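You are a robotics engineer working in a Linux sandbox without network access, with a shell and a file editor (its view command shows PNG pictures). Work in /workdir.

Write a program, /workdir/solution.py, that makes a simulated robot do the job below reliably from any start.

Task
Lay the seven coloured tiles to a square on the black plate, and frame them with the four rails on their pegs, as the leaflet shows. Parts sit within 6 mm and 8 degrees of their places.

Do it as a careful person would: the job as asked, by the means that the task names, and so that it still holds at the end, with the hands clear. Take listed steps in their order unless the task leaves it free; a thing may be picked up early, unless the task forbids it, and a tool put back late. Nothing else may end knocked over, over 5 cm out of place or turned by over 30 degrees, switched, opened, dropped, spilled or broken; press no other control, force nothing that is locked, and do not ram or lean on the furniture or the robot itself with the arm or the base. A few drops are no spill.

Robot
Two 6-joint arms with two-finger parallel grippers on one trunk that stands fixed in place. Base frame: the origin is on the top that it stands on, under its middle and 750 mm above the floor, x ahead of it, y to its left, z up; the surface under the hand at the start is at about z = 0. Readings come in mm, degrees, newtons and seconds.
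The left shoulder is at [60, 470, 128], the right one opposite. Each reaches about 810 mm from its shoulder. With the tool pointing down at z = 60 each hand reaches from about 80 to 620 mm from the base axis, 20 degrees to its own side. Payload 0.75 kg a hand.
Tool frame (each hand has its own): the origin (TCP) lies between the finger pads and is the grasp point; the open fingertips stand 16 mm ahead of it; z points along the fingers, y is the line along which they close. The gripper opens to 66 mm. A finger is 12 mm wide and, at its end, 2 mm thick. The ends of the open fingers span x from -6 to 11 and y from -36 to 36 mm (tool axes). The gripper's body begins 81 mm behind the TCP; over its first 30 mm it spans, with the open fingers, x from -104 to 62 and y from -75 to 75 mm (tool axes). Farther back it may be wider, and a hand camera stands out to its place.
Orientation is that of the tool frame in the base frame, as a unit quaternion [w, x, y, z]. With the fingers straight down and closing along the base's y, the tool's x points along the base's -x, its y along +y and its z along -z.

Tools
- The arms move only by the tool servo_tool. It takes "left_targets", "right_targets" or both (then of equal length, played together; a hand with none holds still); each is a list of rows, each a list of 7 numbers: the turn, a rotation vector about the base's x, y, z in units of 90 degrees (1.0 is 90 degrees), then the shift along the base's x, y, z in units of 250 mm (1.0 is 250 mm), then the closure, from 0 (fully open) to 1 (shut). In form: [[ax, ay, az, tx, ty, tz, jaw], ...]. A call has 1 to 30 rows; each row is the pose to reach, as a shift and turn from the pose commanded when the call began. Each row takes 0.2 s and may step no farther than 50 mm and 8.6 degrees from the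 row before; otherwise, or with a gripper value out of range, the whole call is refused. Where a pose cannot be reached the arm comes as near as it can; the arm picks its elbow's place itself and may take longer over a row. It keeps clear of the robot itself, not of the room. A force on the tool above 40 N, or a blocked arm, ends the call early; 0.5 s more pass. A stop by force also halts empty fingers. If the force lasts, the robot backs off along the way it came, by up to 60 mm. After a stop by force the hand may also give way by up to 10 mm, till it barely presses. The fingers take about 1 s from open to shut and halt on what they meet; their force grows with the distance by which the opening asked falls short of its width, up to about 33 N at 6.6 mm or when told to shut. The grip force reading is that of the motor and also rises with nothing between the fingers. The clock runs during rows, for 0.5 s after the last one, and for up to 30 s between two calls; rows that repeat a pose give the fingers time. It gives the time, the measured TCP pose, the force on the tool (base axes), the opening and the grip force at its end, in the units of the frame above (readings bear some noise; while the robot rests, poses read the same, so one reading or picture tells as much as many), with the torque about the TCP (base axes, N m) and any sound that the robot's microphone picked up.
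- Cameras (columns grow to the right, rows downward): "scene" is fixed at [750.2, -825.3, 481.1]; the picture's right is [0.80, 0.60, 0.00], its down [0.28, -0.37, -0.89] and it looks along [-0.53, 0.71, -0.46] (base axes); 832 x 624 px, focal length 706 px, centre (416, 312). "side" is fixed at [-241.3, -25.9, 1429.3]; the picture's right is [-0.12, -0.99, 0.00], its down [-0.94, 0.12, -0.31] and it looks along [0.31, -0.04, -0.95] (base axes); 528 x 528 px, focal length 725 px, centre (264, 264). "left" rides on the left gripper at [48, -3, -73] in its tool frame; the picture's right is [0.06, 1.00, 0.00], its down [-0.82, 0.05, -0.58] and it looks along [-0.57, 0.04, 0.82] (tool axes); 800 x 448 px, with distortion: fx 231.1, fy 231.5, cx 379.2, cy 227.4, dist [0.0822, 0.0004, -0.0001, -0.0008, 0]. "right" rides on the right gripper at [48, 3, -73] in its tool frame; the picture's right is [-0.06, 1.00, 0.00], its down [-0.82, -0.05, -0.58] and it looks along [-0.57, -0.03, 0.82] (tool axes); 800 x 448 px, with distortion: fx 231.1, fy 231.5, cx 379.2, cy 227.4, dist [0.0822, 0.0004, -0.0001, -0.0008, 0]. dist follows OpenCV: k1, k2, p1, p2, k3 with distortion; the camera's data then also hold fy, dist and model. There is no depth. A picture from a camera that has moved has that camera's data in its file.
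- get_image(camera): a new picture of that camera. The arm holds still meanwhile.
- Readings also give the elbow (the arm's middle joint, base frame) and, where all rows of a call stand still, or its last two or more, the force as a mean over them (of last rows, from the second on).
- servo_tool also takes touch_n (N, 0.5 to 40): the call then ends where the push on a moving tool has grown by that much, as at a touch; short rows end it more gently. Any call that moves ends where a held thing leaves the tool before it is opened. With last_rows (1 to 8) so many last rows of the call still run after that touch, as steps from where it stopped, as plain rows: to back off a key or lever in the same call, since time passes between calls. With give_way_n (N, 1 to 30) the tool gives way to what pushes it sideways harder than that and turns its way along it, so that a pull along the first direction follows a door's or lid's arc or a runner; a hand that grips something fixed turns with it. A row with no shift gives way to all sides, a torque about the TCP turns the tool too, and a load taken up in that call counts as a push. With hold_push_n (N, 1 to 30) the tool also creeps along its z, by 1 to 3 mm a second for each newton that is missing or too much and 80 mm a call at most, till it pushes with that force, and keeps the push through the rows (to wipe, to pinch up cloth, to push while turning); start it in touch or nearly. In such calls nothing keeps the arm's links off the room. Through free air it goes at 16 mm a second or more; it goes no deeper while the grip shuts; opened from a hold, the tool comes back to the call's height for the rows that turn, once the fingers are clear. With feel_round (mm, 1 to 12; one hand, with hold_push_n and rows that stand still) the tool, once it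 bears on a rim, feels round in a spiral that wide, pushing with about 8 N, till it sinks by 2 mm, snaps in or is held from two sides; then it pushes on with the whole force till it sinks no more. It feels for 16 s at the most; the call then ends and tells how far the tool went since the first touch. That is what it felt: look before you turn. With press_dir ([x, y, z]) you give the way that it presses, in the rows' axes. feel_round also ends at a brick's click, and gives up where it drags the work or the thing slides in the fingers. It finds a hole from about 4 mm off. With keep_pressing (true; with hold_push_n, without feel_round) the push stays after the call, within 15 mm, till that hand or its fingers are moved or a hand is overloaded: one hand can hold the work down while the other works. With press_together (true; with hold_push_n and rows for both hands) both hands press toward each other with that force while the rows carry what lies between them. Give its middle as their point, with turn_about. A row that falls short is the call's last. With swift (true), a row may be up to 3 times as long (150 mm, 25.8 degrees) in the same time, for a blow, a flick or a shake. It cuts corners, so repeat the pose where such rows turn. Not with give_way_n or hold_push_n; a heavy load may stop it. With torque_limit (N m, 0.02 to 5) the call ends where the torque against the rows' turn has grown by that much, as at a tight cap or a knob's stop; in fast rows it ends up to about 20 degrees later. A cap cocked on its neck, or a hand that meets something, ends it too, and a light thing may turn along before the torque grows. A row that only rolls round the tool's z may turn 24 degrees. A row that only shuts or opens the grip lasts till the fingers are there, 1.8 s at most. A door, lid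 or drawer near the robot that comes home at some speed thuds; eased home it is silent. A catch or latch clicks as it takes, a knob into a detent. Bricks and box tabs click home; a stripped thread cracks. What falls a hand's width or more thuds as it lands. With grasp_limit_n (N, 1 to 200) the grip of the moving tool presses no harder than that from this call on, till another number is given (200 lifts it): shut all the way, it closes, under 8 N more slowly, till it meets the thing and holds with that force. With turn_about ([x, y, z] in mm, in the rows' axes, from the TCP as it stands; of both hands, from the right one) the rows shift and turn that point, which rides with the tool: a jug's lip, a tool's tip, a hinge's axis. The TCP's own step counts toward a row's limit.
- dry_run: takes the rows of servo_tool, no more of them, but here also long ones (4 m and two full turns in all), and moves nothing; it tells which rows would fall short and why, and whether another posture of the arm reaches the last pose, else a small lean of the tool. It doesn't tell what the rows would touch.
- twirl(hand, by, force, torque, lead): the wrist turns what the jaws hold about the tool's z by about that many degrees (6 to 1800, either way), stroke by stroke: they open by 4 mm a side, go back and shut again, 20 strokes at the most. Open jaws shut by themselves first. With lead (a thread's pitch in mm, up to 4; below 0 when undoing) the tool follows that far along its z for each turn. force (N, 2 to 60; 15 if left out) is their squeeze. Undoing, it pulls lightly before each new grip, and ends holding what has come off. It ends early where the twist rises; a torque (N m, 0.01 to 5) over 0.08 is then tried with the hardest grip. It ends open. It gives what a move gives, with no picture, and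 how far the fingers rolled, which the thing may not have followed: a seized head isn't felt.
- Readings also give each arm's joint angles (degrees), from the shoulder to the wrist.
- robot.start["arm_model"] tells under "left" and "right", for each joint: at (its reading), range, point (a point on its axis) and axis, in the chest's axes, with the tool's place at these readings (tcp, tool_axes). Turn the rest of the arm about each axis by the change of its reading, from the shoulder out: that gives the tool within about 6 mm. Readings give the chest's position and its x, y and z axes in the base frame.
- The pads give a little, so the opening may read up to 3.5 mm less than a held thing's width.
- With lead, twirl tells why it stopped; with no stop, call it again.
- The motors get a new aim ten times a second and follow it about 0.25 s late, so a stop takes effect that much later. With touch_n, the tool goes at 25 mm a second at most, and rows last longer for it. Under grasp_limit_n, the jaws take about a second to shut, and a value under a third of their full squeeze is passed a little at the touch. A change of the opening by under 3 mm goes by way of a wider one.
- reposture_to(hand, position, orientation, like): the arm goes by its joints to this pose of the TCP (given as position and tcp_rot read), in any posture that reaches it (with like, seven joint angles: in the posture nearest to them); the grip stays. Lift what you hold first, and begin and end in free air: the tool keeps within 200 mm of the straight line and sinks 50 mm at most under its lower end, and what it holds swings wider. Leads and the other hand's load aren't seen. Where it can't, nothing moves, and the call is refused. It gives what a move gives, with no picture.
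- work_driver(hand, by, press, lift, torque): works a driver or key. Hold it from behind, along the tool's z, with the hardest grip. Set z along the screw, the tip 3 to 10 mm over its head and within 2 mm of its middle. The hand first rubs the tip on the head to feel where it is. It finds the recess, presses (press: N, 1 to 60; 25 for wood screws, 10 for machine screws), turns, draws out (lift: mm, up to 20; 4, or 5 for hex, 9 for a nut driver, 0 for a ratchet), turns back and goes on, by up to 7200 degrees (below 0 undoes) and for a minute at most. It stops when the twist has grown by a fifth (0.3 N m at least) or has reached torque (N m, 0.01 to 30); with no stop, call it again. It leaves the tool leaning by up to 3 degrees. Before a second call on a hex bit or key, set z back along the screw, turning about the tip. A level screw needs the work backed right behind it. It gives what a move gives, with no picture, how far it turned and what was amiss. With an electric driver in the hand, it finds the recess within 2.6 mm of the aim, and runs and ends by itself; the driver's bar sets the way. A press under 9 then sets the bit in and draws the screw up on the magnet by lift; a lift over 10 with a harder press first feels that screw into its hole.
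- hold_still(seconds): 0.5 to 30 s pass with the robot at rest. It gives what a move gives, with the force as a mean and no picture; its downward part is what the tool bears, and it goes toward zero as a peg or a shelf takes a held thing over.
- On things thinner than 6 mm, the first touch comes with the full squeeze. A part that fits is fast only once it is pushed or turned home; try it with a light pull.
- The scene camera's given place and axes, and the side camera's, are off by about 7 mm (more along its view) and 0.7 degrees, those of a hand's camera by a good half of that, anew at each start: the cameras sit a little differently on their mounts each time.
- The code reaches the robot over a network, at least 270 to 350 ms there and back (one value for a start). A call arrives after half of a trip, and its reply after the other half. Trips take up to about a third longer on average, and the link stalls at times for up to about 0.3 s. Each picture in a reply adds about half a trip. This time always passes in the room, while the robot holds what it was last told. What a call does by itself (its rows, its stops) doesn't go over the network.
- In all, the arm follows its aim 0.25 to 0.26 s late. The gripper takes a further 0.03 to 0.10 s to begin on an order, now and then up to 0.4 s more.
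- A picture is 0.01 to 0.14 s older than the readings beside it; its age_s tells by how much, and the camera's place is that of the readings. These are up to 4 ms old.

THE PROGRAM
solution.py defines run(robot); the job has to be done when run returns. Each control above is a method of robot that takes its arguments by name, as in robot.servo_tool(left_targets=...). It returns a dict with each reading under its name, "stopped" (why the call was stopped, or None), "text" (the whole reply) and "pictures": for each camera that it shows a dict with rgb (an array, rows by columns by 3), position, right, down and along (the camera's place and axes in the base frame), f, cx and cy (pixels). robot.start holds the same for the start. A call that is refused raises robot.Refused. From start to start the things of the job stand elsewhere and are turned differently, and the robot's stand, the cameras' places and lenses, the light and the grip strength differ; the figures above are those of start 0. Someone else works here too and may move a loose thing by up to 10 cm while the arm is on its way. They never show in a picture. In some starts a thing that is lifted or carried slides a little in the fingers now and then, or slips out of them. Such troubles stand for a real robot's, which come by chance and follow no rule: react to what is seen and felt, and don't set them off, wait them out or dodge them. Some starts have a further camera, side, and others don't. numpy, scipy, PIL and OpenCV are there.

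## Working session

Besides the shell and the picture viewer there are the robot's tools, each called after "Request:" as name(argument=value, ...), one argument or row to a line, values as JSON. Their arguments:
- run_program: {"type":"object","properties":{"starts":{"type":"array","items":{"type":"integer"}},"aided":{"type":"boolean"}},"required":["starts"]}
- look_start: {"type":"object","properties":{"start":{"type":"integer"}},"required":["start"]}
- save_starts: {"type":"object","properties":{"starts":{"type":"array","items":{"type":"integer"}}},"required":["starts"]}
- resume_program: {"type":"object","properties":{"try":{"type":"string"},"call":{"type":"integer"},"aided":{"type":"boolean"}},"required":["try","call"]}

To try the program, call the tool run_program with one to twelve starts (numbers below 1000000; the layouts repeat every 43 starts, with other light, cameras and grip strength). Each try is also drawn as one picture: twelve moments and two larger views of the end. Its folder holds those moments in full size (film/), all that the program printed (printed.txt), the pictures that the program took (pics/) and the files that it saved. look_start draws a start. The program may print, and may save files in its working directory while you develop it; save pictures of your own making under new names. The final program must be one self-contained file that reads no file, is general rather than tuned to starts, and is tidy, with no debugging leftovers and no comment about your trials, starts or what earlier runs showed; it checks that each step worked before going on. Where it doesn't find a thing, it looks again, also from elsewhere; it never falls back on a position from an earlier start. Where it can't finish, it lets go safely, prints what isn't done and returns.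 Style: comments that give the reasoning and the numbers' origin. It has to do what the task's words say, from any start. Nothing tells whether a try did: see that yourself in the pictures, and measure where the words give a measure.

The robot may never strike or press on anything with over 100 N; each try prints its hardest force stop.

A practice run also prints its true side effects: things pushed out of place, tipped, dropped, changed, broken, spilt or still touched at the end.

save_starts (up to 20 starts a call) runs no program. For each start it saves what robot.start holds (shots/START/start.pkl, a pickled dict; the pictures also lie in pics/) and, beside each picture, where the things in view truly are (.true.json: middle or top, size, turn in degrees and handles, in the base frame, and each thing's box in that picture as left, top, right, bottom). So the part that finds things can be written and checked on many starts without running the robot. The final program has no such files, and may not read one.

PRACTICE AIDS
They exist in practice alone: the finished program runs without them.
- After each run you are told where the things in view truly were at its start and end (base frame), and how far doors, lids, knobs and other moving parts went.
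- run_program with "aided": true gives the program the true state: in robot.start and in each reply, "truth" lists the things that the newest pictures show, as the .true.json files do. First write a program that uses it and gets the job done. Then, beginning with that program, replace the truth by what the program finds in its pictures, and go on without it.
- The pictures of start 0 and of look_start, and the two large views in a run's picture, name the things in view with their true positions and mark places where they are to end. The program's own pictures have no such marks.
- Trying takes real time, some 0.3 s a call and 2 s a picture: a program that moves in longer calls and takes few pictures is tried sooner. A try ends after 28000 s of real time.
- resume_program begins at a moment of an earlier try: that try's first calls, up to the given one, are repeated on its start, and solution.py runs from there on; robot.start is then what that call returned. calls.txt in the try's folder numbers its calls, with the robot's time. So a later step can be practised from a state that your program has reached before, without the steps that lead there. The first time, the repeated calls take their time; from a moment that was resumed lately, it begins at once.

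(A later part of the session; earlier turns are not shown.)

Request:
resume_program(
  try="030_start150",
  call=68,
)

```text
start 150: the program ran to its end; ended at 233 s after 50 calls; force stops 0; side effects: pink triangle is still touched; picture: runs/039_start150/film.png
truly, at the start (base frame, mm): frame rail middle [275.0, -113.0, 14.0], turned -3.0 degrees; frame rail middle [149.0, 52.0, 6.0], turned -99.0 degrees; frame rail middle [395.0, -98.0, 16.0], turned -79.0 degrees; frame rail middle [473.0, -197.0, 16.0], turned -70.0 degrees; large triangle tile middle [215.0, 417.0, 3.0], turned -119.0 degrees; large triangle tile middle [425.0, 407.0, 3.0], turned 140.0 degrees; small triangle tile middle [207.0, -183.0, 3.0], turned -19.0 degrees; small triangle tile middle [230.0, 284.0, 3.0], turned 33.0 degrees; parallelogram tile middle [109.0, -145.0, 3.0], turned 32.0 degrees; medium triangle tile middle [343.0, 281.0, 3.0], turned -87.0 degrees; square tile middle [166.0, 196.0, 3.0], turned -73.0 degrees; rail board middle [390.0, -110.0, 5.0], turned -90.0 degrees; frame plate middle [330.0, 125.0, 11.0], turned -90.0 degrees; colour reader middle [300.0, -325.0, 14.0], turned -90.0 degrees; colour reader switch middle [335.0, -367.0, 33.0], turned to -12.0 degrees (shut -12.0, open 12.0); read button middle [266.0, -367.0, 34.0], slid to -0.0 (shut 0.0, open 3.0)
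truly, at the end (base frame, mm): frame rail middle [275.0, -113.0, 14.0], turned -3.0 degrees; frame rail middle [149.0, 52.0, 6.0], turned -99.0 degrees; frame rail middle [395.0, -98.0, 16.0], turned -79.0 degrees; frame rail middle [473.0, -197.0, 16.0], turned -70.0 degrees; large triangle tile middle [291.0, 460.0, 212.0], turned -96.0 degrees; large triangle tile middle [425.0, 407.0, 3.0], turned 140.0 degrees; small triangle tile middle [207.0, -183.0, 3.0], turned -19.0 degrees; small triangle tile middle [230.0, 284.0, 3.0], turned 33.0 degrees; parallelogram tile middle [109.0, -145.0, 3.0], turned 32.0 degrees; medium triangle tile middle [343.0, 281.0, 3.0], turned -87.0 degrees; square tile middle [166.0, 196.0, 3.0], turned -73.0 degrees; read button middle [266.0, -367.0, 34.0], slid to -0.0 (shut 0.0, open 3.0); timer start button middle [230.0, -489.0, 28.0], slid to -0.0 (shut 0.0, open 3.0); colour reader switch middle [335.0, -367.0, 33.0], turned to -12.0 degrees (shut -12.0, open 12.0); puzzle timer middle [245.0, -510.0, 11.0], turned -90.0 degrees; colour reader middle [300.0, -325.0, 14.0], turned -90.0 degrees
truly, parts that move: colour reader switch turns from -12 (shut) to 12 (open) degrees: -12 at the start, -12 to -12 on the way, -12 at the end; read button slides from 0 (shut) to 3 (open) mm: -0 at the start, -0 to -0 on the way, -0 at the end; timer start button slides from 0 (shut) to 3 (open) mm: -0 at the start, -0 to -0 on the way, -0 at the end; timer reset button slides from 0 (shut) to 3 (open) mm: -0 at the start, -0 to -0 on the way, -0 at the end
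```

```bash
cd /workdir && cat runs/039_start150/notes.txt | grep -v "orange" | cut -c1-200 | tail -n +8
```

```text
[16]   measure pink [194.19 415.22   0.2 ] 22.44 tilt 0.04 0.97 0.71 [0.97]
[16]   measure pink [195.61 411.4    0.44] 22.05 tilt 0.05 0.93 0.86 [0.93]
[22] rake pink left 8.89 25.0 [-4.65 72.85  3.31] 0.0 [  2.04 -31.94   0.  ]
[24] move left [190.96 484.25  58.31] 3.65 1 miss [-1.46 -0.32 -0.02] None
[25]   measure pink [197.06 412.82   0.35] 22.57 tilt 0.02 1.0 0.35 [1.]
[26]   rehearse [-0.93  1.25 -0.41]
[27]   rehearse [ 0.13 -0.11 -0.27]
[28]   land [-0.16  0.07  0.43] force [-0.9  0.1  1.2]
[29]   raked [  3.37 -33.89  -0.05] [  2.04 -31.94   0.  ] [-2.6  2.3  4.7] None
[32] move left [349.1  380.89 130.  ] 180.0 1 miss [-1.91 -0.17 -0.1 ] None
[35] move left [199.1  230.89 130.  ] 90.0 1 miss [-1.02 -0.67  1.5 ] None
[36]   measure pink [197.26 382.84   1.56] 22.39 tilt 0.18 0.93 0.37 [0.93]
[36] spot pink 0.93 5 False 0.79 [197.26 382.85   4.06] 0.18
[37] fetch pink left 6.65 0.0
[39] move left [187.93 379.    58.36] -67.61 1 miss [ 1.1   0.06 -1.46] None
[40]   measure pink [198.32 384.22   0.2 ] 22.56 tilt 0.02 1.0 0.19 [1.]
[42]   measure pink [198.63 384.12   0.24] 22.64 tilt 0.01 0.93 0.17 [0.93]
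[43]   rehearse [ 0.86 -0.78 -1.01]
[44]   rehearse [ 0.58 -1.    0.37]
[45]   land [ 0.35 -0.53  0.71] force [ 0.5  0.5 -0.1]
[47]   closed 61.7 62.46
[49]   held pink [ 0.54  0.24 -1.19  0.25 -0.03  0.  ] 0.96 0.96 gap 61.7
[49] FETCHED
[50] move left [270. 440. 210.] -45.0 1 miss [-1.75  3.03  1.87] None
[50] real 105.52 cpu 8.09
```

```bash
cd /workdir && cat src/pb_job.py; awk 'length>120{print FILENAME": "FNR": "length}' src/p*.py | while IFS=: read f n l; do sed -n "${n// /}p" $f | grep -qE '^ *note\(' || echo "$f $n $l"; done
```

```text
# ------------------------------------------------------------------- the job

SNUG = (1.0, -1.0)      # pushed into the first two rails' corner, the square lies that far (away, left) off centre
# Until the last tile is in, each waits this far from its place, so that the next one
# finds a gap of 2 mm or more on every side. The pegs leave 5.4 mm for that.
WAITING = {"pink": (1.0, 3.2), "blue": SNUG, "yellow": (-0.4, 2.6), "orange": (-1.8, -0.2),
           "red": (-4.0, 0.2), "purple": (-3.6, 3.6), "green": (-1.2, 1.2)}
LETTING_GO = 1.5        # each finger's way on release; for less, the jaws would first open wider
FAULTS = (Trouble, np.linalg.LinAlgError)


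class Job(Fetcher):

    def hand_for(self, T):
        """The hand's pose that has the held part at T of the plate frame, as it now sits in the fingers."""
        hand = self.scene.plate.T @ T @ inv(self.grip)
        if self.planner.cost(self.active, hand, 3) == np.inf:
            raise Trouble(f"{self.held} has slid too far in the fingers")
        return hand

    def open_side(self, rail):
        """The way in which the rail gets away from the rails that it would touch in its place."""
        away = np.zeros(3)
        for other in self.scene.rails:
            along, across, _ = apply(inv(rail.home), other.home[:3, 3])
            if other.laid and across < 100:
                away += (1, 0, 0) if along < 0 else (0, -1, 0)
        return (self.scene.plate.T @ rail.home)[:3, :3] @ away

    def lay_rail(self, rail):
        arm, end = self.fetch(rail, rail.home)
        entry = PEG_TOP - PLATE_TOP + 0.5
        # A rail clears its neighbours by half a millimetre and meets them before it meets the pegs.
        # So it comes in at a slant; once it is beside them, they only guide it.
        slant = 0.45 * self.open_side(rail)
        self.hover(arm, self.hand_for(end))
        # The pegs' bevels catch an error of a millimetre. Feeling round would drag the loose plate
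        # along, so a miss is tried anew: as measured at first, then a little to each side.
        stuck = 0
        for shift in np.vstack([np.zeros((3, 2)), ring(0.9, 4), ring(1.5, 5)]):
            if stuck > 2:
                raise Trouble("a rail stops halfway down its pegs")
            arm.land(self.hand_for(raised(end, entry + 13)), 1.0, slant)
            self.look(arm)
            seat = self.hand_for(moved(end, (*shift, 0)))
            self.rehearse(arm, raised(seat, entry), 8, slant)
            miss = arm.land(raised(seat, entry), 0.0, slant)
            note("  entry", shift, miss, arm.force)
            if norm(miss[:2]) > 1.4 or miss[2] > 2.8:
                continue
            # Only a rail that has begun to sink is pressed further: on a peg's head it would swing in the fingers.
            for height, reached in ((3.0, 6.0), (-2.0, 2.5)):
                arm.go(raised(seat, height), step=2.0, trust=0.0)
                note("  seat", height, arm.hand[:3, 3] - seat[:3, 3], arm.force)
                if arm.hand[2, 3] - seat[2, 3] > reached:
                    stuck += height < 0
                    break
            else:
                self.look(arm)
                note("  seated", self.offset(rail), tilt_of(inv(self.scene.plate.T) @ rail.T) / DEG)
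                if self.in_place(rail):
                    self.release(arm, 4)
                    rail.T, rail.laid = self.scene.plate.T @ end, True
                    return
        raise Trouble("a rail does not go onto its pegs")

    def mounted(self, home):
        return any(rail.laid and np.allclose(rail.home, home) for rail in self.scene.rails)

    def mount_rail(self, home):
        """Lay the handiest loose rail at this place."""
        loose = [rail for rail in self.scene.rails if not rail.laid]
        for rail in loose:
            rail.home = home

        def effort(rail):
            direct = self.direct_ways(rail, self.ways_to_take(rail), home)
            return min([self.effort(rail) + 8] + [way[0] for way in direct]) + 20 * len(self.scene.lying_on(rail))

        self.lay_rail(min(loose, key=effort))
        self.inspect()
        keep(self)

    def staging(self, part, goal):
        """The pose nearest to the goal at which there is room to let go of the held tile; both in the plate frame."""
        scene, width = self.scene, self.grasp.width
        others = scene.low_things(part, scene.plate, scene.board)
        goal = scene.plate.T @ goal
        shifts = Grid(-14, 14.1, -14, 14.1, 0.25).points
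        outline = hull(apply(goal, part.corners))
        room = np.min([gap_between(outline, body.footprint, shifts) for body in others], axis=0)
        tips = apply(inv(self.grip), at_height(box(-TIP_HALF, TIP_HALF, -width / 2, width / 2), 0))[:, 2].min()
        ways = []
        # Lower is gentler. Where it is tight, the fingertips stay above the tiles, or above the pegs as well.
        for least in (1.5, TILE_HEIGHT + 1.7, PEG_TOP - PLATE_TOP + 1.5):
            height = max(1.2, least - tips)
            fingers = finger_room(raised(goal, height) @ inv(self.grip), (width, width + 2 * LETTING_GO), others, shifts)
            cost = 0.05 * norm(shifts, axis=-1) + 0.05 * height + 60 * ramp(np.minimum(room, fingers), 2.5, -7.5) ** 2
            i = np.unravel_index(cost.argmin(), cost.shape)
            ways.append((cost[i], moved(goal, (*shifts[i], height))))
            note("  staging", float(height), shifts[i], "room", float(room[i]), float(fingers[i]), float(cost[i]))
        return inv(scene.plate.T) @ cheapest(ways)[0][1]

    def lay_tile(self, part):
        scene = self.scene
        # Pink is pushed at a slant, so it starts as far to the left as it has to stay off the rail.
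        shift = (-8.0, 11.5) if part.name == "pink" else WAITING[part.name]
        arm, end = self.fetch(part, moved(part.home, (*shift, 0)))
        others, width = scene.low_things(part, scene.plate, scene.board), self.grasp.width
        self.hover(arm, self.hand_for(end))
        for attempt in range(6):
            arm.land(raised(self.hand_for(self.staging(part, end)), 16), 1.0)
            self.look(arm)
            T = self.hand_for(self.staging(part, end))
            self.rehearse(arm, T, 12)
            miss = arm.land(T, 0.0)
            self.feel(arm)
            part.T = arm.hand @ self.grip
            room = min(gap_between(part.footprint, body.footprint) for body in others)
            fingers = finger_room(arm.hand, (width, width + 2 * LETTING_GO), others)
            note("  land", miss, "room", float(room), float(fingers), self.offset(part), "force", arm.force)
            if norm(miss[:2]) < 2.5 and miss[2] < 2 and min(room, fingers) > 0.9 - 0.2 * attempt:
                self.release(arm, LETTING_GO)
                part.T, part.laid = part.resting(part.T, PLATE_TOP, 0), True
                return self.inspect()
        raise Trouble(f"{part} does not come down clear of its neighbours")

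    def pushes(self, goals, tolerance):
        """(part, goal, side) for each push that would bring a tile nearer to its goal, the longest first.

        Those from the near side go ahead: else purple wedges red against blue, and red's tip swings out.
        """
        found = []
        for part, shift in goals.items():
            goal = min(part.alike(moved(part.home, (*shift, 0))), key=lambda G: abs(yaw_of(inv(G) @ self.place_of(part))))
            for i, n in enumerate(part.normals[:-2]):
                ends = at_height(part.outline[[i, (i + 1) % len(part.outline)]], 0)
                out = apply(inv(goal) @ self.place_of(part), 0.85 * ends + 0.15 * ends[::-1]) @ n - part.offsets[i]
                if out.max() > tolerance and out.mean() > 0:
                    found.append((2.5 * goal[0, :3] @ n - out.max(), part, goal if shift == SNUG else self.way_point(part, goal, n), i))
        return [way[1:] for way in cheapest(found)]

    def way_point(self, part, goal, n):
        """Where to push the side with the normal n, so that one more push on another side reaches the goal.

        Pushes at an obtuse angle partly undo each other: the first goes that much farther, if there is room.
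        """
        error = (inv(goal) @ self.place_of(part))[:2, 3]
        others = self.scene.low_things(part, self.scene.plate, self.scene.board)
        for m in part.normals[:-2]:
            if -0.9 < m @ n < -0.1:
                first, second = np.linalg.solve(np.c_[n, m][:2], error)
                T = goal @ flat(*second * m[:2])
                there = hull(apply(self.scene.plate.T @ T, part.corners))
                if 0 < first < 24 and second > 0 and min(gap_between(there, body.footprint) for body in others) > 1:
                    return T
        return goal

    def nudge(self, part, goal, i, beyond):
        """Push side i of the tile to where it belongs, and that much beyond. False if no finger fits in."""
        scene = self.scene
        error = inv(goal) @ self.place_of(part)
        n, height = part.normals[i], 2.6
        along = np.cross((0, 0, 1), n)
        ends = at_height(part.outline[[i, (i + 1) % len(part.outline)]], 0) @ along
        direction = -goal[:3, :3] @ n
        # A push through the middle squares the tile up. If it is too short for that, the end that stands out
        # is pushed: the farther off the middle, the more the tile turns (its radius of gyration is about 18 mm).
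        askew = yaw_of(error)
        best = -np.sign(askew) * min(18 ** 2 * abs(askew) / max(error[:3, 3] @ n, 0.3), 30)
        others = scene.low_things(part, scene.plate, scene.board)
        ways = []
        for slide, flip in product(np.arange(-36, 37, 1.5), (0, np.pi)):
            if ends[0] + 7 < slide < ends[1] - 7:
                point = n * part.offsets[i] + slide * along
                x, y = np.array([along, n]) @ apply(error, point) - (slide, part.offsets[i])
                out = y + x * np.tan(askew) + max(TIP_HALF * abs(np.tan(askew)) - 0.5, 0)
                back = out + 3.0 + finger_thickness(TILE_HEIGHT - height)
                lift = 0 if self.lies_flat(part) else max(apply(error, point)[2], 0)      # where it rides on a neighbour
                tip = goal @ hand_pose(point + back * n + (0, 0, height + lift), np.arctan2(along[1], along[0]) + flip)
                gap, front, T = 2 * (out + 3.0 + beyond), int(np.sign(tip[:3, 1] @ direction)), scene.plate.T @ tip
                # The pushing finger may meet other tiles at the very end of its way, and move them too.
                room = min(finger_room(T, (0, gap + 2), others, sides=(-front,)),
                           finger_room(T, (0, gap - 2 * beyond - 3), others, sides=(front,)))
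                ways += [(self.planner.cost(arm, T) + abs(slide - best) / 4 + ramp(room, 3, 1) + (arm is not self.active)
                          + abs(yaw_of(inv(T) @ arm.hand)) / 4, arm, tip, lift, slide) for arm in self.arms if room > 1.2]
        if not cheapest(ways):
            return False

        def stroke(hand):
            T = inv(goal) @ hand
            return 2 * (T[:3, 3] @ n - part.offsets[i] - finger_thickness(TILE_HEIGHT + lift - T[2, 3]) + beyond)

        _, arm, tip, lift, slide = cheapest(ways)[0]
        note("nudge", part.name, i, arm.name, float(cheapest(ways)[0][0]), float(beyond), "at", float(slide), "from", self.offset(part))
        self.push(arm, tip, stroke)
        part.T = moved(part.T, scene.plate.T[:3, :3] @ direction * max(error[:3, 3] @ n, 0))
        return True

    def tidy(self, goals, tolerance, rounds):
        """Slide laid tiles to their goals. Where they end against the rails, they are pushed firmly."""
        done = []
        for _ in range(rounds):
            for part, goal, i in self.pushes(goals, tolerance):
                firm, again = goals[part] == SNUG, done.count((part, i))
                if again < 2 and self.nudge(part, goal, i, 1.2 * firm + 0.6 * again):
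                    done.append((part, i))
                    self.inspect()
                    break
            else:
                break
        for part, shift in goals.items():
            x, y, _, yaw = self.offset(part)
            if not self.lies_flat(part) or norm(np.subtract((x, y), shift)) > 7 or abs(yaw) > 10:
                part.laid = False
                raise Trouble(f"{part} cannot be slid into its place")

    def overhang(self, home):
        """How far the tiles reach into a rail's place."""
        corners = np.vstack([apply(inv(home) @ self.place_of(part), part.corners) for part in self.scene.tiles.values()])
        return RAIL_HALF[1] - corners[:, 1].min()

    def build(self):
        """The leaflet's steps in order; what is done already is passed over."""
        scene, goals = self.scene, {}
        self.find_all()
        self.inspect()
        self.clear_laid()
        for home in RAIL_HOMES[:2]:
            if not self.mounted(home):
                self.mount_rail(home)
        for name, part in scene.tiles.items():
            if not part.laid:
                self.tidy(goals, 1.3, 6)
                keep(self)
                self.lay_tile(part)
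                keep(self)
            goals[part] = WAITING[name]
            if name == "blue":
                goals[scene.tiles["pink"]] = SNUG
        for home in RAIL_HOMES[2:]:
            if not self.mounted(home):
                wide = any(self.overhang(place) > -0.4 for place in RAIL_HOMES if not self.mounted(place))
                self.tidy(dict.fromkeys(goals, SNUG), 0.8 if wide else 4, 12)
                note("overhang", [round(float(self.overhang(h)), 2) for h in RAIL_HOMES])
                keep(self)
                if self.overhang(home) > 0.6:       # the play of the rail's holes
                    raise Trouble("the tiles do not close up enough for the last rails")
                self.mount_rail(home)

    def not_done(self):
        """The parts that are not within the task's 6 mm and 8 degrees."""
        return [part for part in self.scene.parts
                if not (part.laid and norm(self.offset(part)[:3]) < 6 and abs(self.offset(part)[3]) < 8)]

    def recover(self):
        """Get the hand up and empty after a step that went wrong; its grasp is less liked from now on."""
        arm = self.active
        if self.grasp:
            self.grasp.cost += 1.5
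        if arm:
            arm.rise(max(TRAVEL_HEIGHT - arm.hand[2, 3], 12))
            if self.held:
                self.look(arm)
                self.set_down(arm, self.free_place(arm, self.held, inv(self.grip)))
            arm.set_gap(OPEN)
        self.grasp = None

    def let_go(self):
        """The last resort: lower what is held until it touches, and leave it there."""
        arm = self.active
        if self.held:
            arm.go(raised(arm.hand, -arm.hand[2, 3]), step=10, touch_n=10)
            self.release(arm, 5)

    def work(self, refused):
        """Go on after each trouble from where things then stand, until one and the same keeps coming back."""
        troubles = []
        while len(troubles) < 30 and max(map(troubles.count, troubles), default=0) < 6:
            try:
                if troubles:
                    self.recover()
                if self.scene.anchor is None:
                    self.get_to_know()
                self.build()
                break
            except (*FAULTS, refused) as trouble:
                print(f"Looking again, since {trouble}.")
                note("TROUBLE", trouble)
                troubles.append(str(trouble))
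        for step in (self.recover, self.let_go, self.park):
            try:
                step()
            except (*FAULTS, refused) as trouble:
                print(f"While getting clear: {trouble}.")


def run(robot):
    job = Job(robot)
    job.work(robot.Refused)
    missing = job.not_done()
    print("Not in place: " + ", ".join(map(str, missing)) + "." if missing else "The square is laid and framed.")
src/p5_parts.py  120  123
src/p5_parts.py  123  123
src/p6_scene.py  136  126
src/p6_scene.py  214  121
src/p6_scene.py  275  122
src/p7_reach.py  91  122
src/p7_reach.py  133  121
src/p8_hands.py  179  123
src/p9_eyes.py  52  122
src/pa_fetch.py  19  121
src/pa_fetch.py  170  123
src/pa_fetch.py  187  126
src/pa_fetch.py  199  149
src/pa_fetch.py  227  123
src/pb_job.py  99  121
src/pb_job.py  137  122
src/pb_job.py  142  136
src/pb_job.py  181  121
src/pb_job.py  187  121
src/pb_job.py  188  122
src/pb_job.py  222  121
```

```bash
cd /workdir && cat src/p2_camera.py src/p4_plate.py; sed -n 75,160p src/p5_parts.py
```

```text
# ------------------------------------------------------------------ pictures
# The hand frame used throughout has the tool's axes, with its origin midway between
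# the two fingertips' ends. Finger outline (x, y beyond the pad, z), measured in it:

TIP_HALF = 5.0
FINGER_EDGES = np.array([[[5.0, 1.6, 0], [12.0, 17.5, -35.6]],      # outer edge, camera side
                         [[5.0, 0, 0], [-5.0, 0, 0]],               # the tip's end
                         [[-5.0, 0, 0], [-25.1, 5.6, -55.6]]])      # inner edge, far side
TABLE_COLOUR = np.array([196.0, 167.0, 91.0])       # as a camera of average colour cast shows it


def finger_edges(gap, side):
    return (FINGER_EDGES + (0, gap / 2, 0)) * (1, side, 1)


def tool_camera(side):
    """The hand camera in the TCP's frame, as the robot reckons it."""
    along = unit(np.array([-0.5744, 0.0345 * side, 0.8179]))
    right = np.array([0.0604 * side, 0.9982, 0.0])
    right = unit(right - along * (right @ along))
    return pose(np.c_[right, np.cross(along, right), along], (47.5, -2.8 * side, -72.6))


class Shot:
    """A hand camera's picture, freed of distortion, with the arm's state at that moment."""

    def __init__(self, arm, picture, q):
        self.arm, self.q, self.gap = arm, q, arm.gap
        # The given centre counts from the picture's corner, OpenCV from the first pixel's middle.
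        self.f, self.centre = picture["f"], np.array([picture["cx"], picture["cy"]]) - 0.5
        K = np.array([[self.f, 0, self.centre[0]], [0, self.f, self.centre[1]], [0, 0, 1]])
        lens = K.copy()
        lens[1, 1] = picture.get("fy", self.f)
        height, width = picture["rgb"].shape[:2]
        u, v = cv2.initUndistortRectifyMap(lens, np.array(picture.get("dist", np.zeros(5)), float),
                                           None, K, (width, height), cv2.CV_32FC1)
        self.rgb = cv2.remap(np.ascontiguousarray(picture["rgb"][..., :3], np.uint8), u, v, cv2.INTER_CUBIC)
        self.lit = ((u > 2) & (u < width - 3) & (v > 2) & (v < height - 3)).astype(np.uint8)
        # Exposure changes from picture to picture; the yellow table, where it shows, is the yardstick.
        sample = np.float32(self.rgb[::5, ::5])
        hue, saturation, value = cv2.split(cv2.cvtColor(sample, cv2.COLOR_RGB2HSV))
        table = sample[(abs(hue - 44) < 11) & (abs(saturation - 0.53) < 0.18) & (value > 80)]
        self.table = np.median(table, axis=0) if len(table) > 300 else 1.15 * TABLE_COLOUR
        self.light = self.table[1] * TABLE_COLOUR[0] / TABLE_COLOUR[1]
        self.update()

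    def update(self):
        """Take the camera's place and the fingers' shadow from the arm's present calibration."""
        self.hand = self.arm.hand_at(self.q)
        self.camera = self.hand @ self.arm.mount
        hidden = np.zeros_like(self.lit)
        for side in (-1, 1):
            e = self.pixels(apply(inv(self.arm.mount), finger_edges(self.gap, side)))
            # Past the measured edges the finger is taken as wide as the picture and as long.
            low = e[2, 0] + 6 * (e[2, 1] - e[2, 0])
            far = self.centre[0] + side * 2000
            outline = [e[0, 1], e[0, 0], e[1, 0], e[1, 1], low, (far, low[1]), (far, e[0, 1, 1])]
            cv2.fillPoly(hidden, [np.int32(outline)], 1)
        self.clear = self.lit & (1 - cv2.dilate(hidden, np.ones((7, 7), np.uint8)))

    def pixels(self, points):
        """Project points that are given in the camera's frame."""
        depth = points[..., 2:]
        return np.where(depth > 5, self.f * points[..., :2] / np.maximum(depth, 5) + self.centre, -999)

    def project(self, points):
        return self.pixels(apply(inv(self.camera), points))

    def colours(self, uv):
        uv = uv.astype(np.float32)
        return cv2.remap(self.rgb.astype(np.float32), uv, None, cv2.INTER_LINEAR)

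    def sees(self, uv):
        u, v = np.rint(uv[..., 0]).astype(int), np.rint(uv[..., 1]).astype(int)
        height, width = self.clear.shape
        return (self.clear[v.clip(0, height - 1), u.clip(0, width - 1)] > 0) & \
            (u >= 0) & (u < width) & (v >= 0) & (v < height)

    def shows(self, points, bodies):
        """Which points are in the picture, with no finger and none of these bodies in front of them."""
        seen = self.sees(self.project(points))
        for body in bodies:
            if body.T is not None and seen.any() and norm(body.T[:2, 3] - points[:, :2].mean(axis=0)) < 300:
                seen &= ~body.hides(self.camera[:3, 3], points)
        return seen

    def planes(self, uv, n):
        """Normals of the planes through the lens and the image lines (point uv, normal n)."""
        return np.c_[n, -np.sum(n * (uv - self.centre), axis=1) / self.f]

    def trace(self, T, points, along, outward, reach, judge, masked=True):
        """Look for a body's edge across each of its points; T is the body in the camera's frame.

        judge(inner, outer) rates the colours on both sides of a candidate. Returns the
        indices of the points that found an edge, their planes, and how many were in view.
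        """
        uv = self.pixels(apply(T, points))
        step = self.pixels(apply(T, points + 0.1 * along)) - uv
        n = unit(np.c_[step[:, 1], -step[:, 0]])
        n *= np.sign(np.sum(n * (self.pixels(apply(T, points + 0.1 * outward)) - uv), axis=1))[:, None]
        index = np.flatnonzero(self.sees(uv) if masked else uv[:, 0] > 0)
        if not len(index):
            return index, np.zeros((0, 3)), 0
        uv, n = uv[index], n[index]
        s = np.arange(-reach - 3, reach + 3.1, 0.5)
        ray = uv[:, None] + s[:, None] * n[:, None]
        sideways = np.c_[n[:, 1], -n[:, 0]][:, None]
        profile = self.colours(np.vstack([ray - sideways, ray, ray + sideways]))
        profile = profile.reshape(3, len(uv), -1, 3).mean(axis=0)
        slope = norm(profile[:, 7:-3] - profile[:, 3:-7], axis=2)
        rating = judge(profile[:, :-10], profile[:, 10:])
        s, rows = s[5:-5], np.arange(len(uv))
        peak = (slope >= np.roll(slope, 1, axis=1)) & (slope >= np.roll(slope, -1, axis=1)) & (slope > 8)
        score = (np.sqrt(slope) * rating * peak / (1 + (s / (1.5 * reach)) ** 2))[:, 1:-1]
        best = score.argmax(axis=1) + 1
        a, b, c = (slope[rows, best + k] for k in (-1, 0, 1))
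        found = uv + (s[best] + 0.25 * (a - c) / np.minimum(a - 2 * b + c, -1e-6))[:, None] * n
        good = (score.max(axis=1) > 0) & (rating[rows, best] > 0.3)
        if masked:
            good &= self.sees(found)
        return index[good], self.planes(found[good], n[good]), len(index)


def ramp(value, low, high):
    return np.clip((value - low) / (high - low), 0, 1)


def fit_pose(T, sightings, prior, doubt, scale):
    """Move the body pose T until its points lie in the planes in which they were seen.

    A sighting is (shot, camera pose, body points, planes, weights). doubt is the prior's
    covariance, in the body's axes; scale is the miss in pixels that halves a
    point's say. Returns the pose, its information matrix and the misses in pixels.
    """
    for _ in range(5):
        rows, misses, weights = [np.zeros((0, 6))], [np.zeros(0)], [np.zeros(0)]
        for shot, camera, points, planes, weight in sightings:
            M = inv(camera) @ T
            seen = apply(M, points)
            gain = shot.f / np.maximum(seen[:, 2], 5)
            miss = np.sum(planes * seen, axis=1) * gain
            n = (planes * gain[:, None] - np.outer(miss * gain / shot.f, (0, 0, 1))) @ M[:3, :3]
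            rows.append(np.c_[n, np.cross(points, n)])
            misses.append(miss)
            weights.append(weight / (1 + (miss / scale) ** 2))
        J, miss, w = np.vstack(rows), np.concatenate(misses), np.concatenate(weights)
        information = J.T @ (J * w[:, None]) / scale ** 2
        pull = J.T @ (w * miss) / scale ** 2 + inv(doubt) @ twist_of(inv(prior) @ T)
        T = T @ twist(-np.linalg.solve(information + inv(doubt), pull))
    return T, information, miss


def spread(xy, z, tilt, yaw):
    """A pose's covariance, from standard deviations in mm and degrees."""
    return np.diag([xy, xy, z, tilt * DEG, tilt * DEG, yaw * DEG]) ** 2


def find_mount(shots, nominal):
    """The camera's pose in the hand frame, from the outlines of the dark fingers."""
    def judge(inner, outer):
        return ramp(outer.max(axis=-1) - inner.max(axis=-1), 25, 60) * (np.ptp(inner, axis=-1) < 45)

    T = prior = inv(nominal)
    for reach, scale in ((24, 8), (14, 4), (7, 2), (3, 0.7), (2, 0.4)):
        sightings, wanted = [], 0
        for shot in shots:
            for side in (-1, 1):
                outwards = ((1, 0, 0), (0, -side, 0), (0, -side, 0))
                for (a, b), last, outward in zip(finger_edges(shot.gap, side), (0.5, 0.85, 0.7), outwards):
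                    points = a + np.linspace(0.15, last, 10)[:, None] * (b - a)
                    index, planes, count = shot.trace(T, points, unit(b - a), np.array(outward), reach, judge, False)
                    sightings.append((shot, np.eye(4), points[index], planes, np.ones(len(index))))
                    wanted += count
        T, _, miss = fit_pose(T, sightings, prior, spread(4, 5, 0.35, 0.35), scale)
    if np.sum(abs(miss) < 1) < 0.4 * wanted:
        raise Trouble("the fingers are not where the hand camera should see them")
    return inv(T)


# ----------------------------------------------------------------- the plate
# Plate frame: origin under its middle, x away from the label, y to the left.

PLATE_HALF, PLATE_FOOT, PLATE_TOP = 100.0, 4.0, 14.0
PEG_RADIUS, PEG_TOP = 4.0, 22.0
PEGS = np.array([(rot_z(k * np.pi / 2) @ (73.4, t, 0))[:2] for k in range(4) for t in (54.1, -35.9)])
PEG_GLINT = 21.8        # height of the middle of a peg's bright, bevelled head


class Grid:
    """Square cells on a level plane; rows run along x, columns along y."""

    def __init__(self, x0, x1, y0, y1, cell):
        self.origin, self.cell = np.array([x0, y0], float), cell
        self.points = np.stack(np.meshgrid(np.arange(x0, x1, cell), np.arange(y0, y1, cell), indexing="ij"), -1)
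        self.shape = self.points.shape[:2]

    def view(self, shot, z):
        """The picture as it falls on the plane at height z, and where it shows that plane."""
        uv = shot.project(np.dstack([self.points, np.full(self.shape, z)]))
        return shot.colours(uv), shot.sees(uv)

    def index(self, points):
        cells = np.int32((points[..., :2] - self.origin) / self.cell).clip(0, np.array(self.shape) - 1)
        return cells[..., 0], cells[..., 1]

    def mask(self, polygon):
        image = np.zeros(self.shape, np.uint8)
        corners = np.int32(np.rint((polygon - self.origin)[:, ::-1] / self.cell * 16))
        return cv2.fillConvexPoly(image, corners, 1, shift=4) > 0

    def match(self, evidence, polygon, rim, yaws):
        """Best (score, x, y, yaw) of a shape with evidence of +1 inside and -1 on a rim round it."""
        size = int((norm(polygon, axis=1).max() + 2 * rim) / self.cell) + 1
        offsets = np.stack(np.mgrid[-size:size + 1, -size:size + 1], -1) * self.cell
        best = (-np.inf, 0, 0, 0)
        for yaw in yaws:
            beyond = outside(offsets, polygon @ rot_z(yaw)[:2, :2].T)
            inner, border = beyond < 0, (beyond > 0.25 * rim) & (beyond < rim)
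            kernel = np.float32(0.6 * inner / inner.sum() - 0.4 * border / border.sum())
            score = cv2.filter2D(np.float32(evidence), -1, kernel, borderType=cv2.BORDER_CONSTANT)
            i = np.unravel_index(score.argmax(), self.shape)
            best = max(best, (score[i], *self.points[i], yaw))
        return best


def plate_like(rgb):
    """Dark and without hue; the rails' board is bluer and lighter."""
    top = rgb.max(axis=-1)
    return ramp(top, 165, 140) * ramp(np.ptp(rgb, axis=-1) / (top + 15), 0.3, 0.22)


def spot_plate(shots, laid=(), board=None):
    """The plate's rough pose, from pictures of any part of it; the laid parts count as plate, the board does not."""
    grid = Grid(80, 540, -300, 320, 5.0)
    votes, views = np.zeros(grid.shape), np.zeros(grid.shape)
    for shot in shots:
        rgb, seen = grid.view(shot, PLATE_TOP)
        votes += seen * (2 * np.max([plate_like(rgb)] + [coloured(shot, rgb, part.name) for part in laid], axis=0) - 1)
        views += seen
    evidence = votes / np.maximum(views, 1)
    if board is not None and board.T is not None:
        evidence[grid.mask(board.footprint)] = -1
    square = box(-PLATE_HALF, PLATE_HALF, -PLATE_HALF, PLATE_HALF)
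    return flat(*grid.match(evidence, square, 24, np.arange(-45, 45, 3) * DEG)[1:])


def plate_edges(shot, T, reach, bodies, sides):
    """Sightings of the plate's outline against the lighter table, and how many there should be."""
    def judge(inner, outer):
        warmer = (outer - inner) @ (1.0, 0.5, -0.5)
        return ramp(warmer, 15, 50) * (np.ptp(inner, axis=-1) < 50)

    M = inv(shot.camera) @ T
    eye, sightings, wanted = inv(M)[:3, 3], [], 0
    beside = [body.footprint for body in bodies if body.T is not None and body.middle[2] < PLATE_TOP]
    for k in sides:
        R = rot_z(k * np.pi / 2)
        t = np.arange(-94.0, 95, 4)
        t = t[abs(t) > (45 if k == 2 else -1)]          # the label lies along the near edge
        z = PLATE_FOOT if eye @ R[:, 0] > PLATE_HALF else PLATE_TOP
        points = np.c_[np.full(len(t), PLATE_HALF), t, np.full(len(t), z)] @ R.T
        points = points[shot.shows(apply(T, points), bodies)]
        for footprint in beside:        # the shade between the plate and a thing beside it is as dark as the plate
            points = points[outside(apply(T, points), footprint) > 15]
        index, planes, count = shot.trace(M, points, R[:, 1], R[:, 0], reach, judge)
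        sightings.append((shot, shot.camera, points[index], planes, np.full(len(index), 0.3)))
        wanted += count
    return sightings, wanted


def plate_pegs(shot, T, reach, bodies):
    """Sightings of the pegs' heads: bright blobs of the expected size."""
    circle = at_height(ring(PEG_RADIUS, 12), 0)
    points, planes = [], []
    for peg in at_height(PEGS, PEG_GLINT):
        rim = shot.project(apply(T, peg + circle))
        if not (shot.sees(rim).all() and shot.shows(apply(T, peg + 1.5 * circle[::3]), bodies).all()):
            continue
        middle = rim.mean(axis=0)
        half = int(abs(rim - middle).max() + reach)
        red = cv2.getRectSubPix(shot.rgb, (2 * half + 1, 2 * half + 1), tuple(middle))[..., 0].astype(np.float32)
        ground = np.percentile(red, 35)
        bright = red[red > ground + 30]
        if len(bright) < 5:
            continue
        fine = cv2.resize(red, None, fx=4, fy=4)
        _, _, stats, centres = cv2.connectedComponentsWithStats(
            np.uint8(fine > 0.6 * ground + 0.4 * np.percentile(bright, 40)))
        area = 16 * cv2.contourArea(np.float32(rim))
        for (x, y, w, h, size), centre in zip(stats[1:], centres[1:]):
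            if 0.5 < size / area < 1.7 and min(x, y) > 0 and max(x + w, y + h) < len(fine):
                uv = shot.project(apply(T, peg)) + (centre + 0.5) / 4 - 0.5 - half
                points += [peg, peg]
                planes.append(shot.planes(np.array([uv, uv]), np.eye(2)))
                break
    return [(shot, shot.camera, np.array(points), np.vstack(planes), np.full(len(points), 2.0))] if points else []


def plate_rails(shot, T, reach, bodies):
    """Sightings of the mounted rails. They have half a millimetre of play on their pegs, and so less say."""
    sightings, wanted = [], 0
    for rail in bodies:
        if rail.is_rail and rail.laid:
            found, count = part_sightings(shot, rail, T @ rail.home, reach, bodies, False)
            sightings += [(shot, camera, apply(rail.home, points), planes, 0.2 * weights)
                          for _, camera, points, planes, weights in found]
            wanted += count
    return sightings, wanted


def fit_plate(shot, prior, doubt, reaches, bodies=(), doubted=None):
    """The plate's pose as this picture has it, that pose's information, and the sightings: good, wanted."""
    T = prior
    for reach in reaches:
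        sightings, wanted = plate_edges(shot, T, reach, bodies, [k for k in range(4) if k != doubted or reach < 3])
        if reach < 7:
            rails, count = plate_rails(shot, T, reach, bodies)
            sightings, wanted = sightings + rails + plate_pegs(shot, T, reach + 3, bodies), wanted + count
        T, information, miss = fit_pose(T, sightings, prior, doubt, max(0.6, reach / 4))
    return T, information, int(np.sum(abs(miss) < 1)), wanted


def firmness(fit):
    """How well a fit of the plate is borne out; a peg counts as much as 13 points of an edge."""
    return np.trace(fit[1][:2, :2])


def catch_plate(shot, prior, doubt, reaches):
    """A fit from a rough guess. A shadow may pass for one of the edges, so each is left out in turn."""
    return max((fit_plate(shot, prior, doubt, reaches, doubted=k) for k in (None, 0, 1, 2, 3)), key=firmness)


def calibrate(arms, views, plate):
    """Fit the arms' errors and the plate's pose to views of it: (shot, plate in camera, information)."""
    # One sigma of each error, as far as the task's text gives them; and of a single reading.
    likely = np.r_[np.array([1.5, 0.5, 0.5, 3.5, 1.5, 3.5]) * DEG, 4, 4, 4, 2, 2, 2, [0.3 * DEG] * 3]
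    jitter = spread(0.6, 0.6, 0.15, 0.15)
    roots = [np.linalg.cholesky(inv(inv(information + 1e-6 * np.eye(6)) + jitter)).T for _, _, information in views]

    def misses(x):
        errors = dict(zip(arms, x[3:].reshape(len(arms), -1) * likely))
        place = plate @ flat(x[0], x[1], x[2] * DEG)
        parts = [root @ twist_of(inv(shot.arm.hand_at(shot.q, errors[shot.arm]) @ shot.arm.mount @ seen) @ place)
                 for (shot, seen, _), root in zip(views, roots)]
        return np.concatenate(parts + [x[3:]])

    x = np.concatenate([np.zeros(3)] + [arm.errors / likely for arm in arms])
    x = least_squares(misses, x, loss="soft_l1", f_scale=2.0, max_nfev=20).x
    for arm, errors in zip(arms, x[3:].reshape(len(arms), -1) * likely):
        arm.errors = errors
    return plate @ flat(x[0], x[1], x[2] * DEG), norm(misses(x)[:6 * len(views)].reshape(-1, 6), axis=1)
            for t in np.linspace(3.5, length - 3.5, int(np.clip(length / 3.5, 3, 20))) / length:
                edges += [((*(a + t * (b - a)), z), (i, face)) for z, face in ((self.height, -2), (0, -1))]
            if self.is_rail:
                edges += [((*b, z), (i, (i + 1) % 4)) for z in (3, 6, 9)]
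        self.edge_points, self.edge_faces = map(np.array, zip(*edges))
        self.samples = self.edge_points[self.edge_faces[:, 1] == -2, :2]
        self.grasps = grasps_of(self)

    def __str__(self):
        return "a rail" if self.is_rail else f"the {self.name} tile"

    def lose(self, near=None):
        self.last, self.hint = self.middle if near is None else near, None
        self.T, self.laid = None, False

    def alike(self, T):
        """All poses in which the part covers the same place."""
        return [T @ flat(0, 0, k * 2 * np.pi / self.folds) for k in range(self.folds)]

    def rolled(self, T, angle):
        middle = flat(0, 0, 0, self.height / 2)
        return T @ middle @ pose(rot_x(angle)) @ inv(middle)

    def resting(self, T, floor, roll):
        """The part level on a floor about where it is at T; a rail may be rolled about its length."""
        x, y, _ = apply(T, (0, 0, self.height / 2))
        T = self.rolled(flat(x, y, yaw_of(T)), roll)
        return raised(T, floor - apply(T, self.corners)[:, 2].min())


def part_sightings(shot, part, T, reach, bodies, lifted):
    """The edges of the part, and rims of its holes, that this picture shows; and how many it should.

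    A lying tile's sides are in shade, so its top face stands out. A rail's or a lifted
    tile's are nearly as bright as the top, and there the silhouette is the clear line.
    """
    M = inv(shot.camera) @ T
    eye = inv(M)[:3, 3]
    facing = part.normals @ eye - part.offsets > 0
    silhouette = lifted or part.is_rail

    def in_view(points):
        return shot.shows(apply(T, points), [body for body in bodies if body is not part])

    points, (side, face) = part.edge_points, part.edge_faces.T
    along, outward = np.cross(part.normals[side], part.normals[face]), part.normals[side] + silhouette * part.normals[face]
    # Where something nearer to the camera comes close to an edge, its outline would pass for that edge.
    nearer = outward * (1, 1, 0) * np.sign((eye - points) * outward @ (1, 1, 0))[:, None]
    clear = (facing[side] != facing[face] if silhouette else face == -2) & in_view(points) & in_view(points + 2.5 * nearer)
    points, along, outward, wanted = points[clear], along[clear], outward[clear], clear.sum()
    inner = at_height(np.vstack([0.3 * part.samples, 0.7 * part.samples]), part.height / (1 + (T[2, 2] < 0.9)))
    inner = inner[in_view(inner)]
    if not wanted or len(inner) < 4:
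        return [], wanted
    rgb = shot.colours(shot.pixels(apply(M, inner))[None])[0]
    rgb = rgb[coloured(shot, rgb, part.name, slack=float(reach < 7 or lifted)) > 0.5]
    if len(rgb) < 0.25 * len(inner):
        return [], wanted
    own = np.median(rgb, axis=0)
    index, planes, _ = shot.trace(M, points, along, outward, reach,
                                  lambda a, b: same(a, own, silhouette) * (1 - 0.65 * same(b, own)))
    sightings = [(shot, shot.camera, points[index], planes, np.full(len(index), 0.5))]
    if part.is_rail and reach < 7 and norm(eye) < 260 and abs(eye[2] - part.height / 2) > 0.35 * norm(eye):
        outward = np.tile(at_height(ring(1, 10), 0), (2, 1))
        points = at_height(np.repeat(HOLES, 10, axis=0), part.height * facing[-2]) + HOLE_RADIUS * outward
        clear = in_view(points)
        points, outward = points[clear], outward[clear]
        index, planes, count = shot.trace(M, points, np.cross((0, 0, 1), outward), outward, min(reach, 4),
                                          lambda a, b: same(b, own, True) * (1 - same(a, b)))
        sightings.append((shot, shot.camera, points[index], planes, np.full(len(index), 1.0)))
        wanted += count
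    return sightings, wanted


def fit_part(shots, part, prior, doubt, reaches, bodies=(), lifted=False):
    """The part's pose, the share of its visible outline that bears it out, and what doubt remains, in mm."""
    T = prior
    for reach in reaches:
        found = [part_sightings(shot, part, T, reach, bodies, lifted) for shot in shots]
        T, information, miss = fit_pose(T, sum((f[0] for f in found), []), prior, doubt, max(0.6, reach / 4))
    support = np.sum(abs(miss) < 1.0) / max(sum(f[1] for f in found), 15)
    variance = np.diag(inv(information + inv(doubt)))
    return T, support, np.sqrt(variance[0] + variance[1] + 30 ** 2 * variance[5])
```

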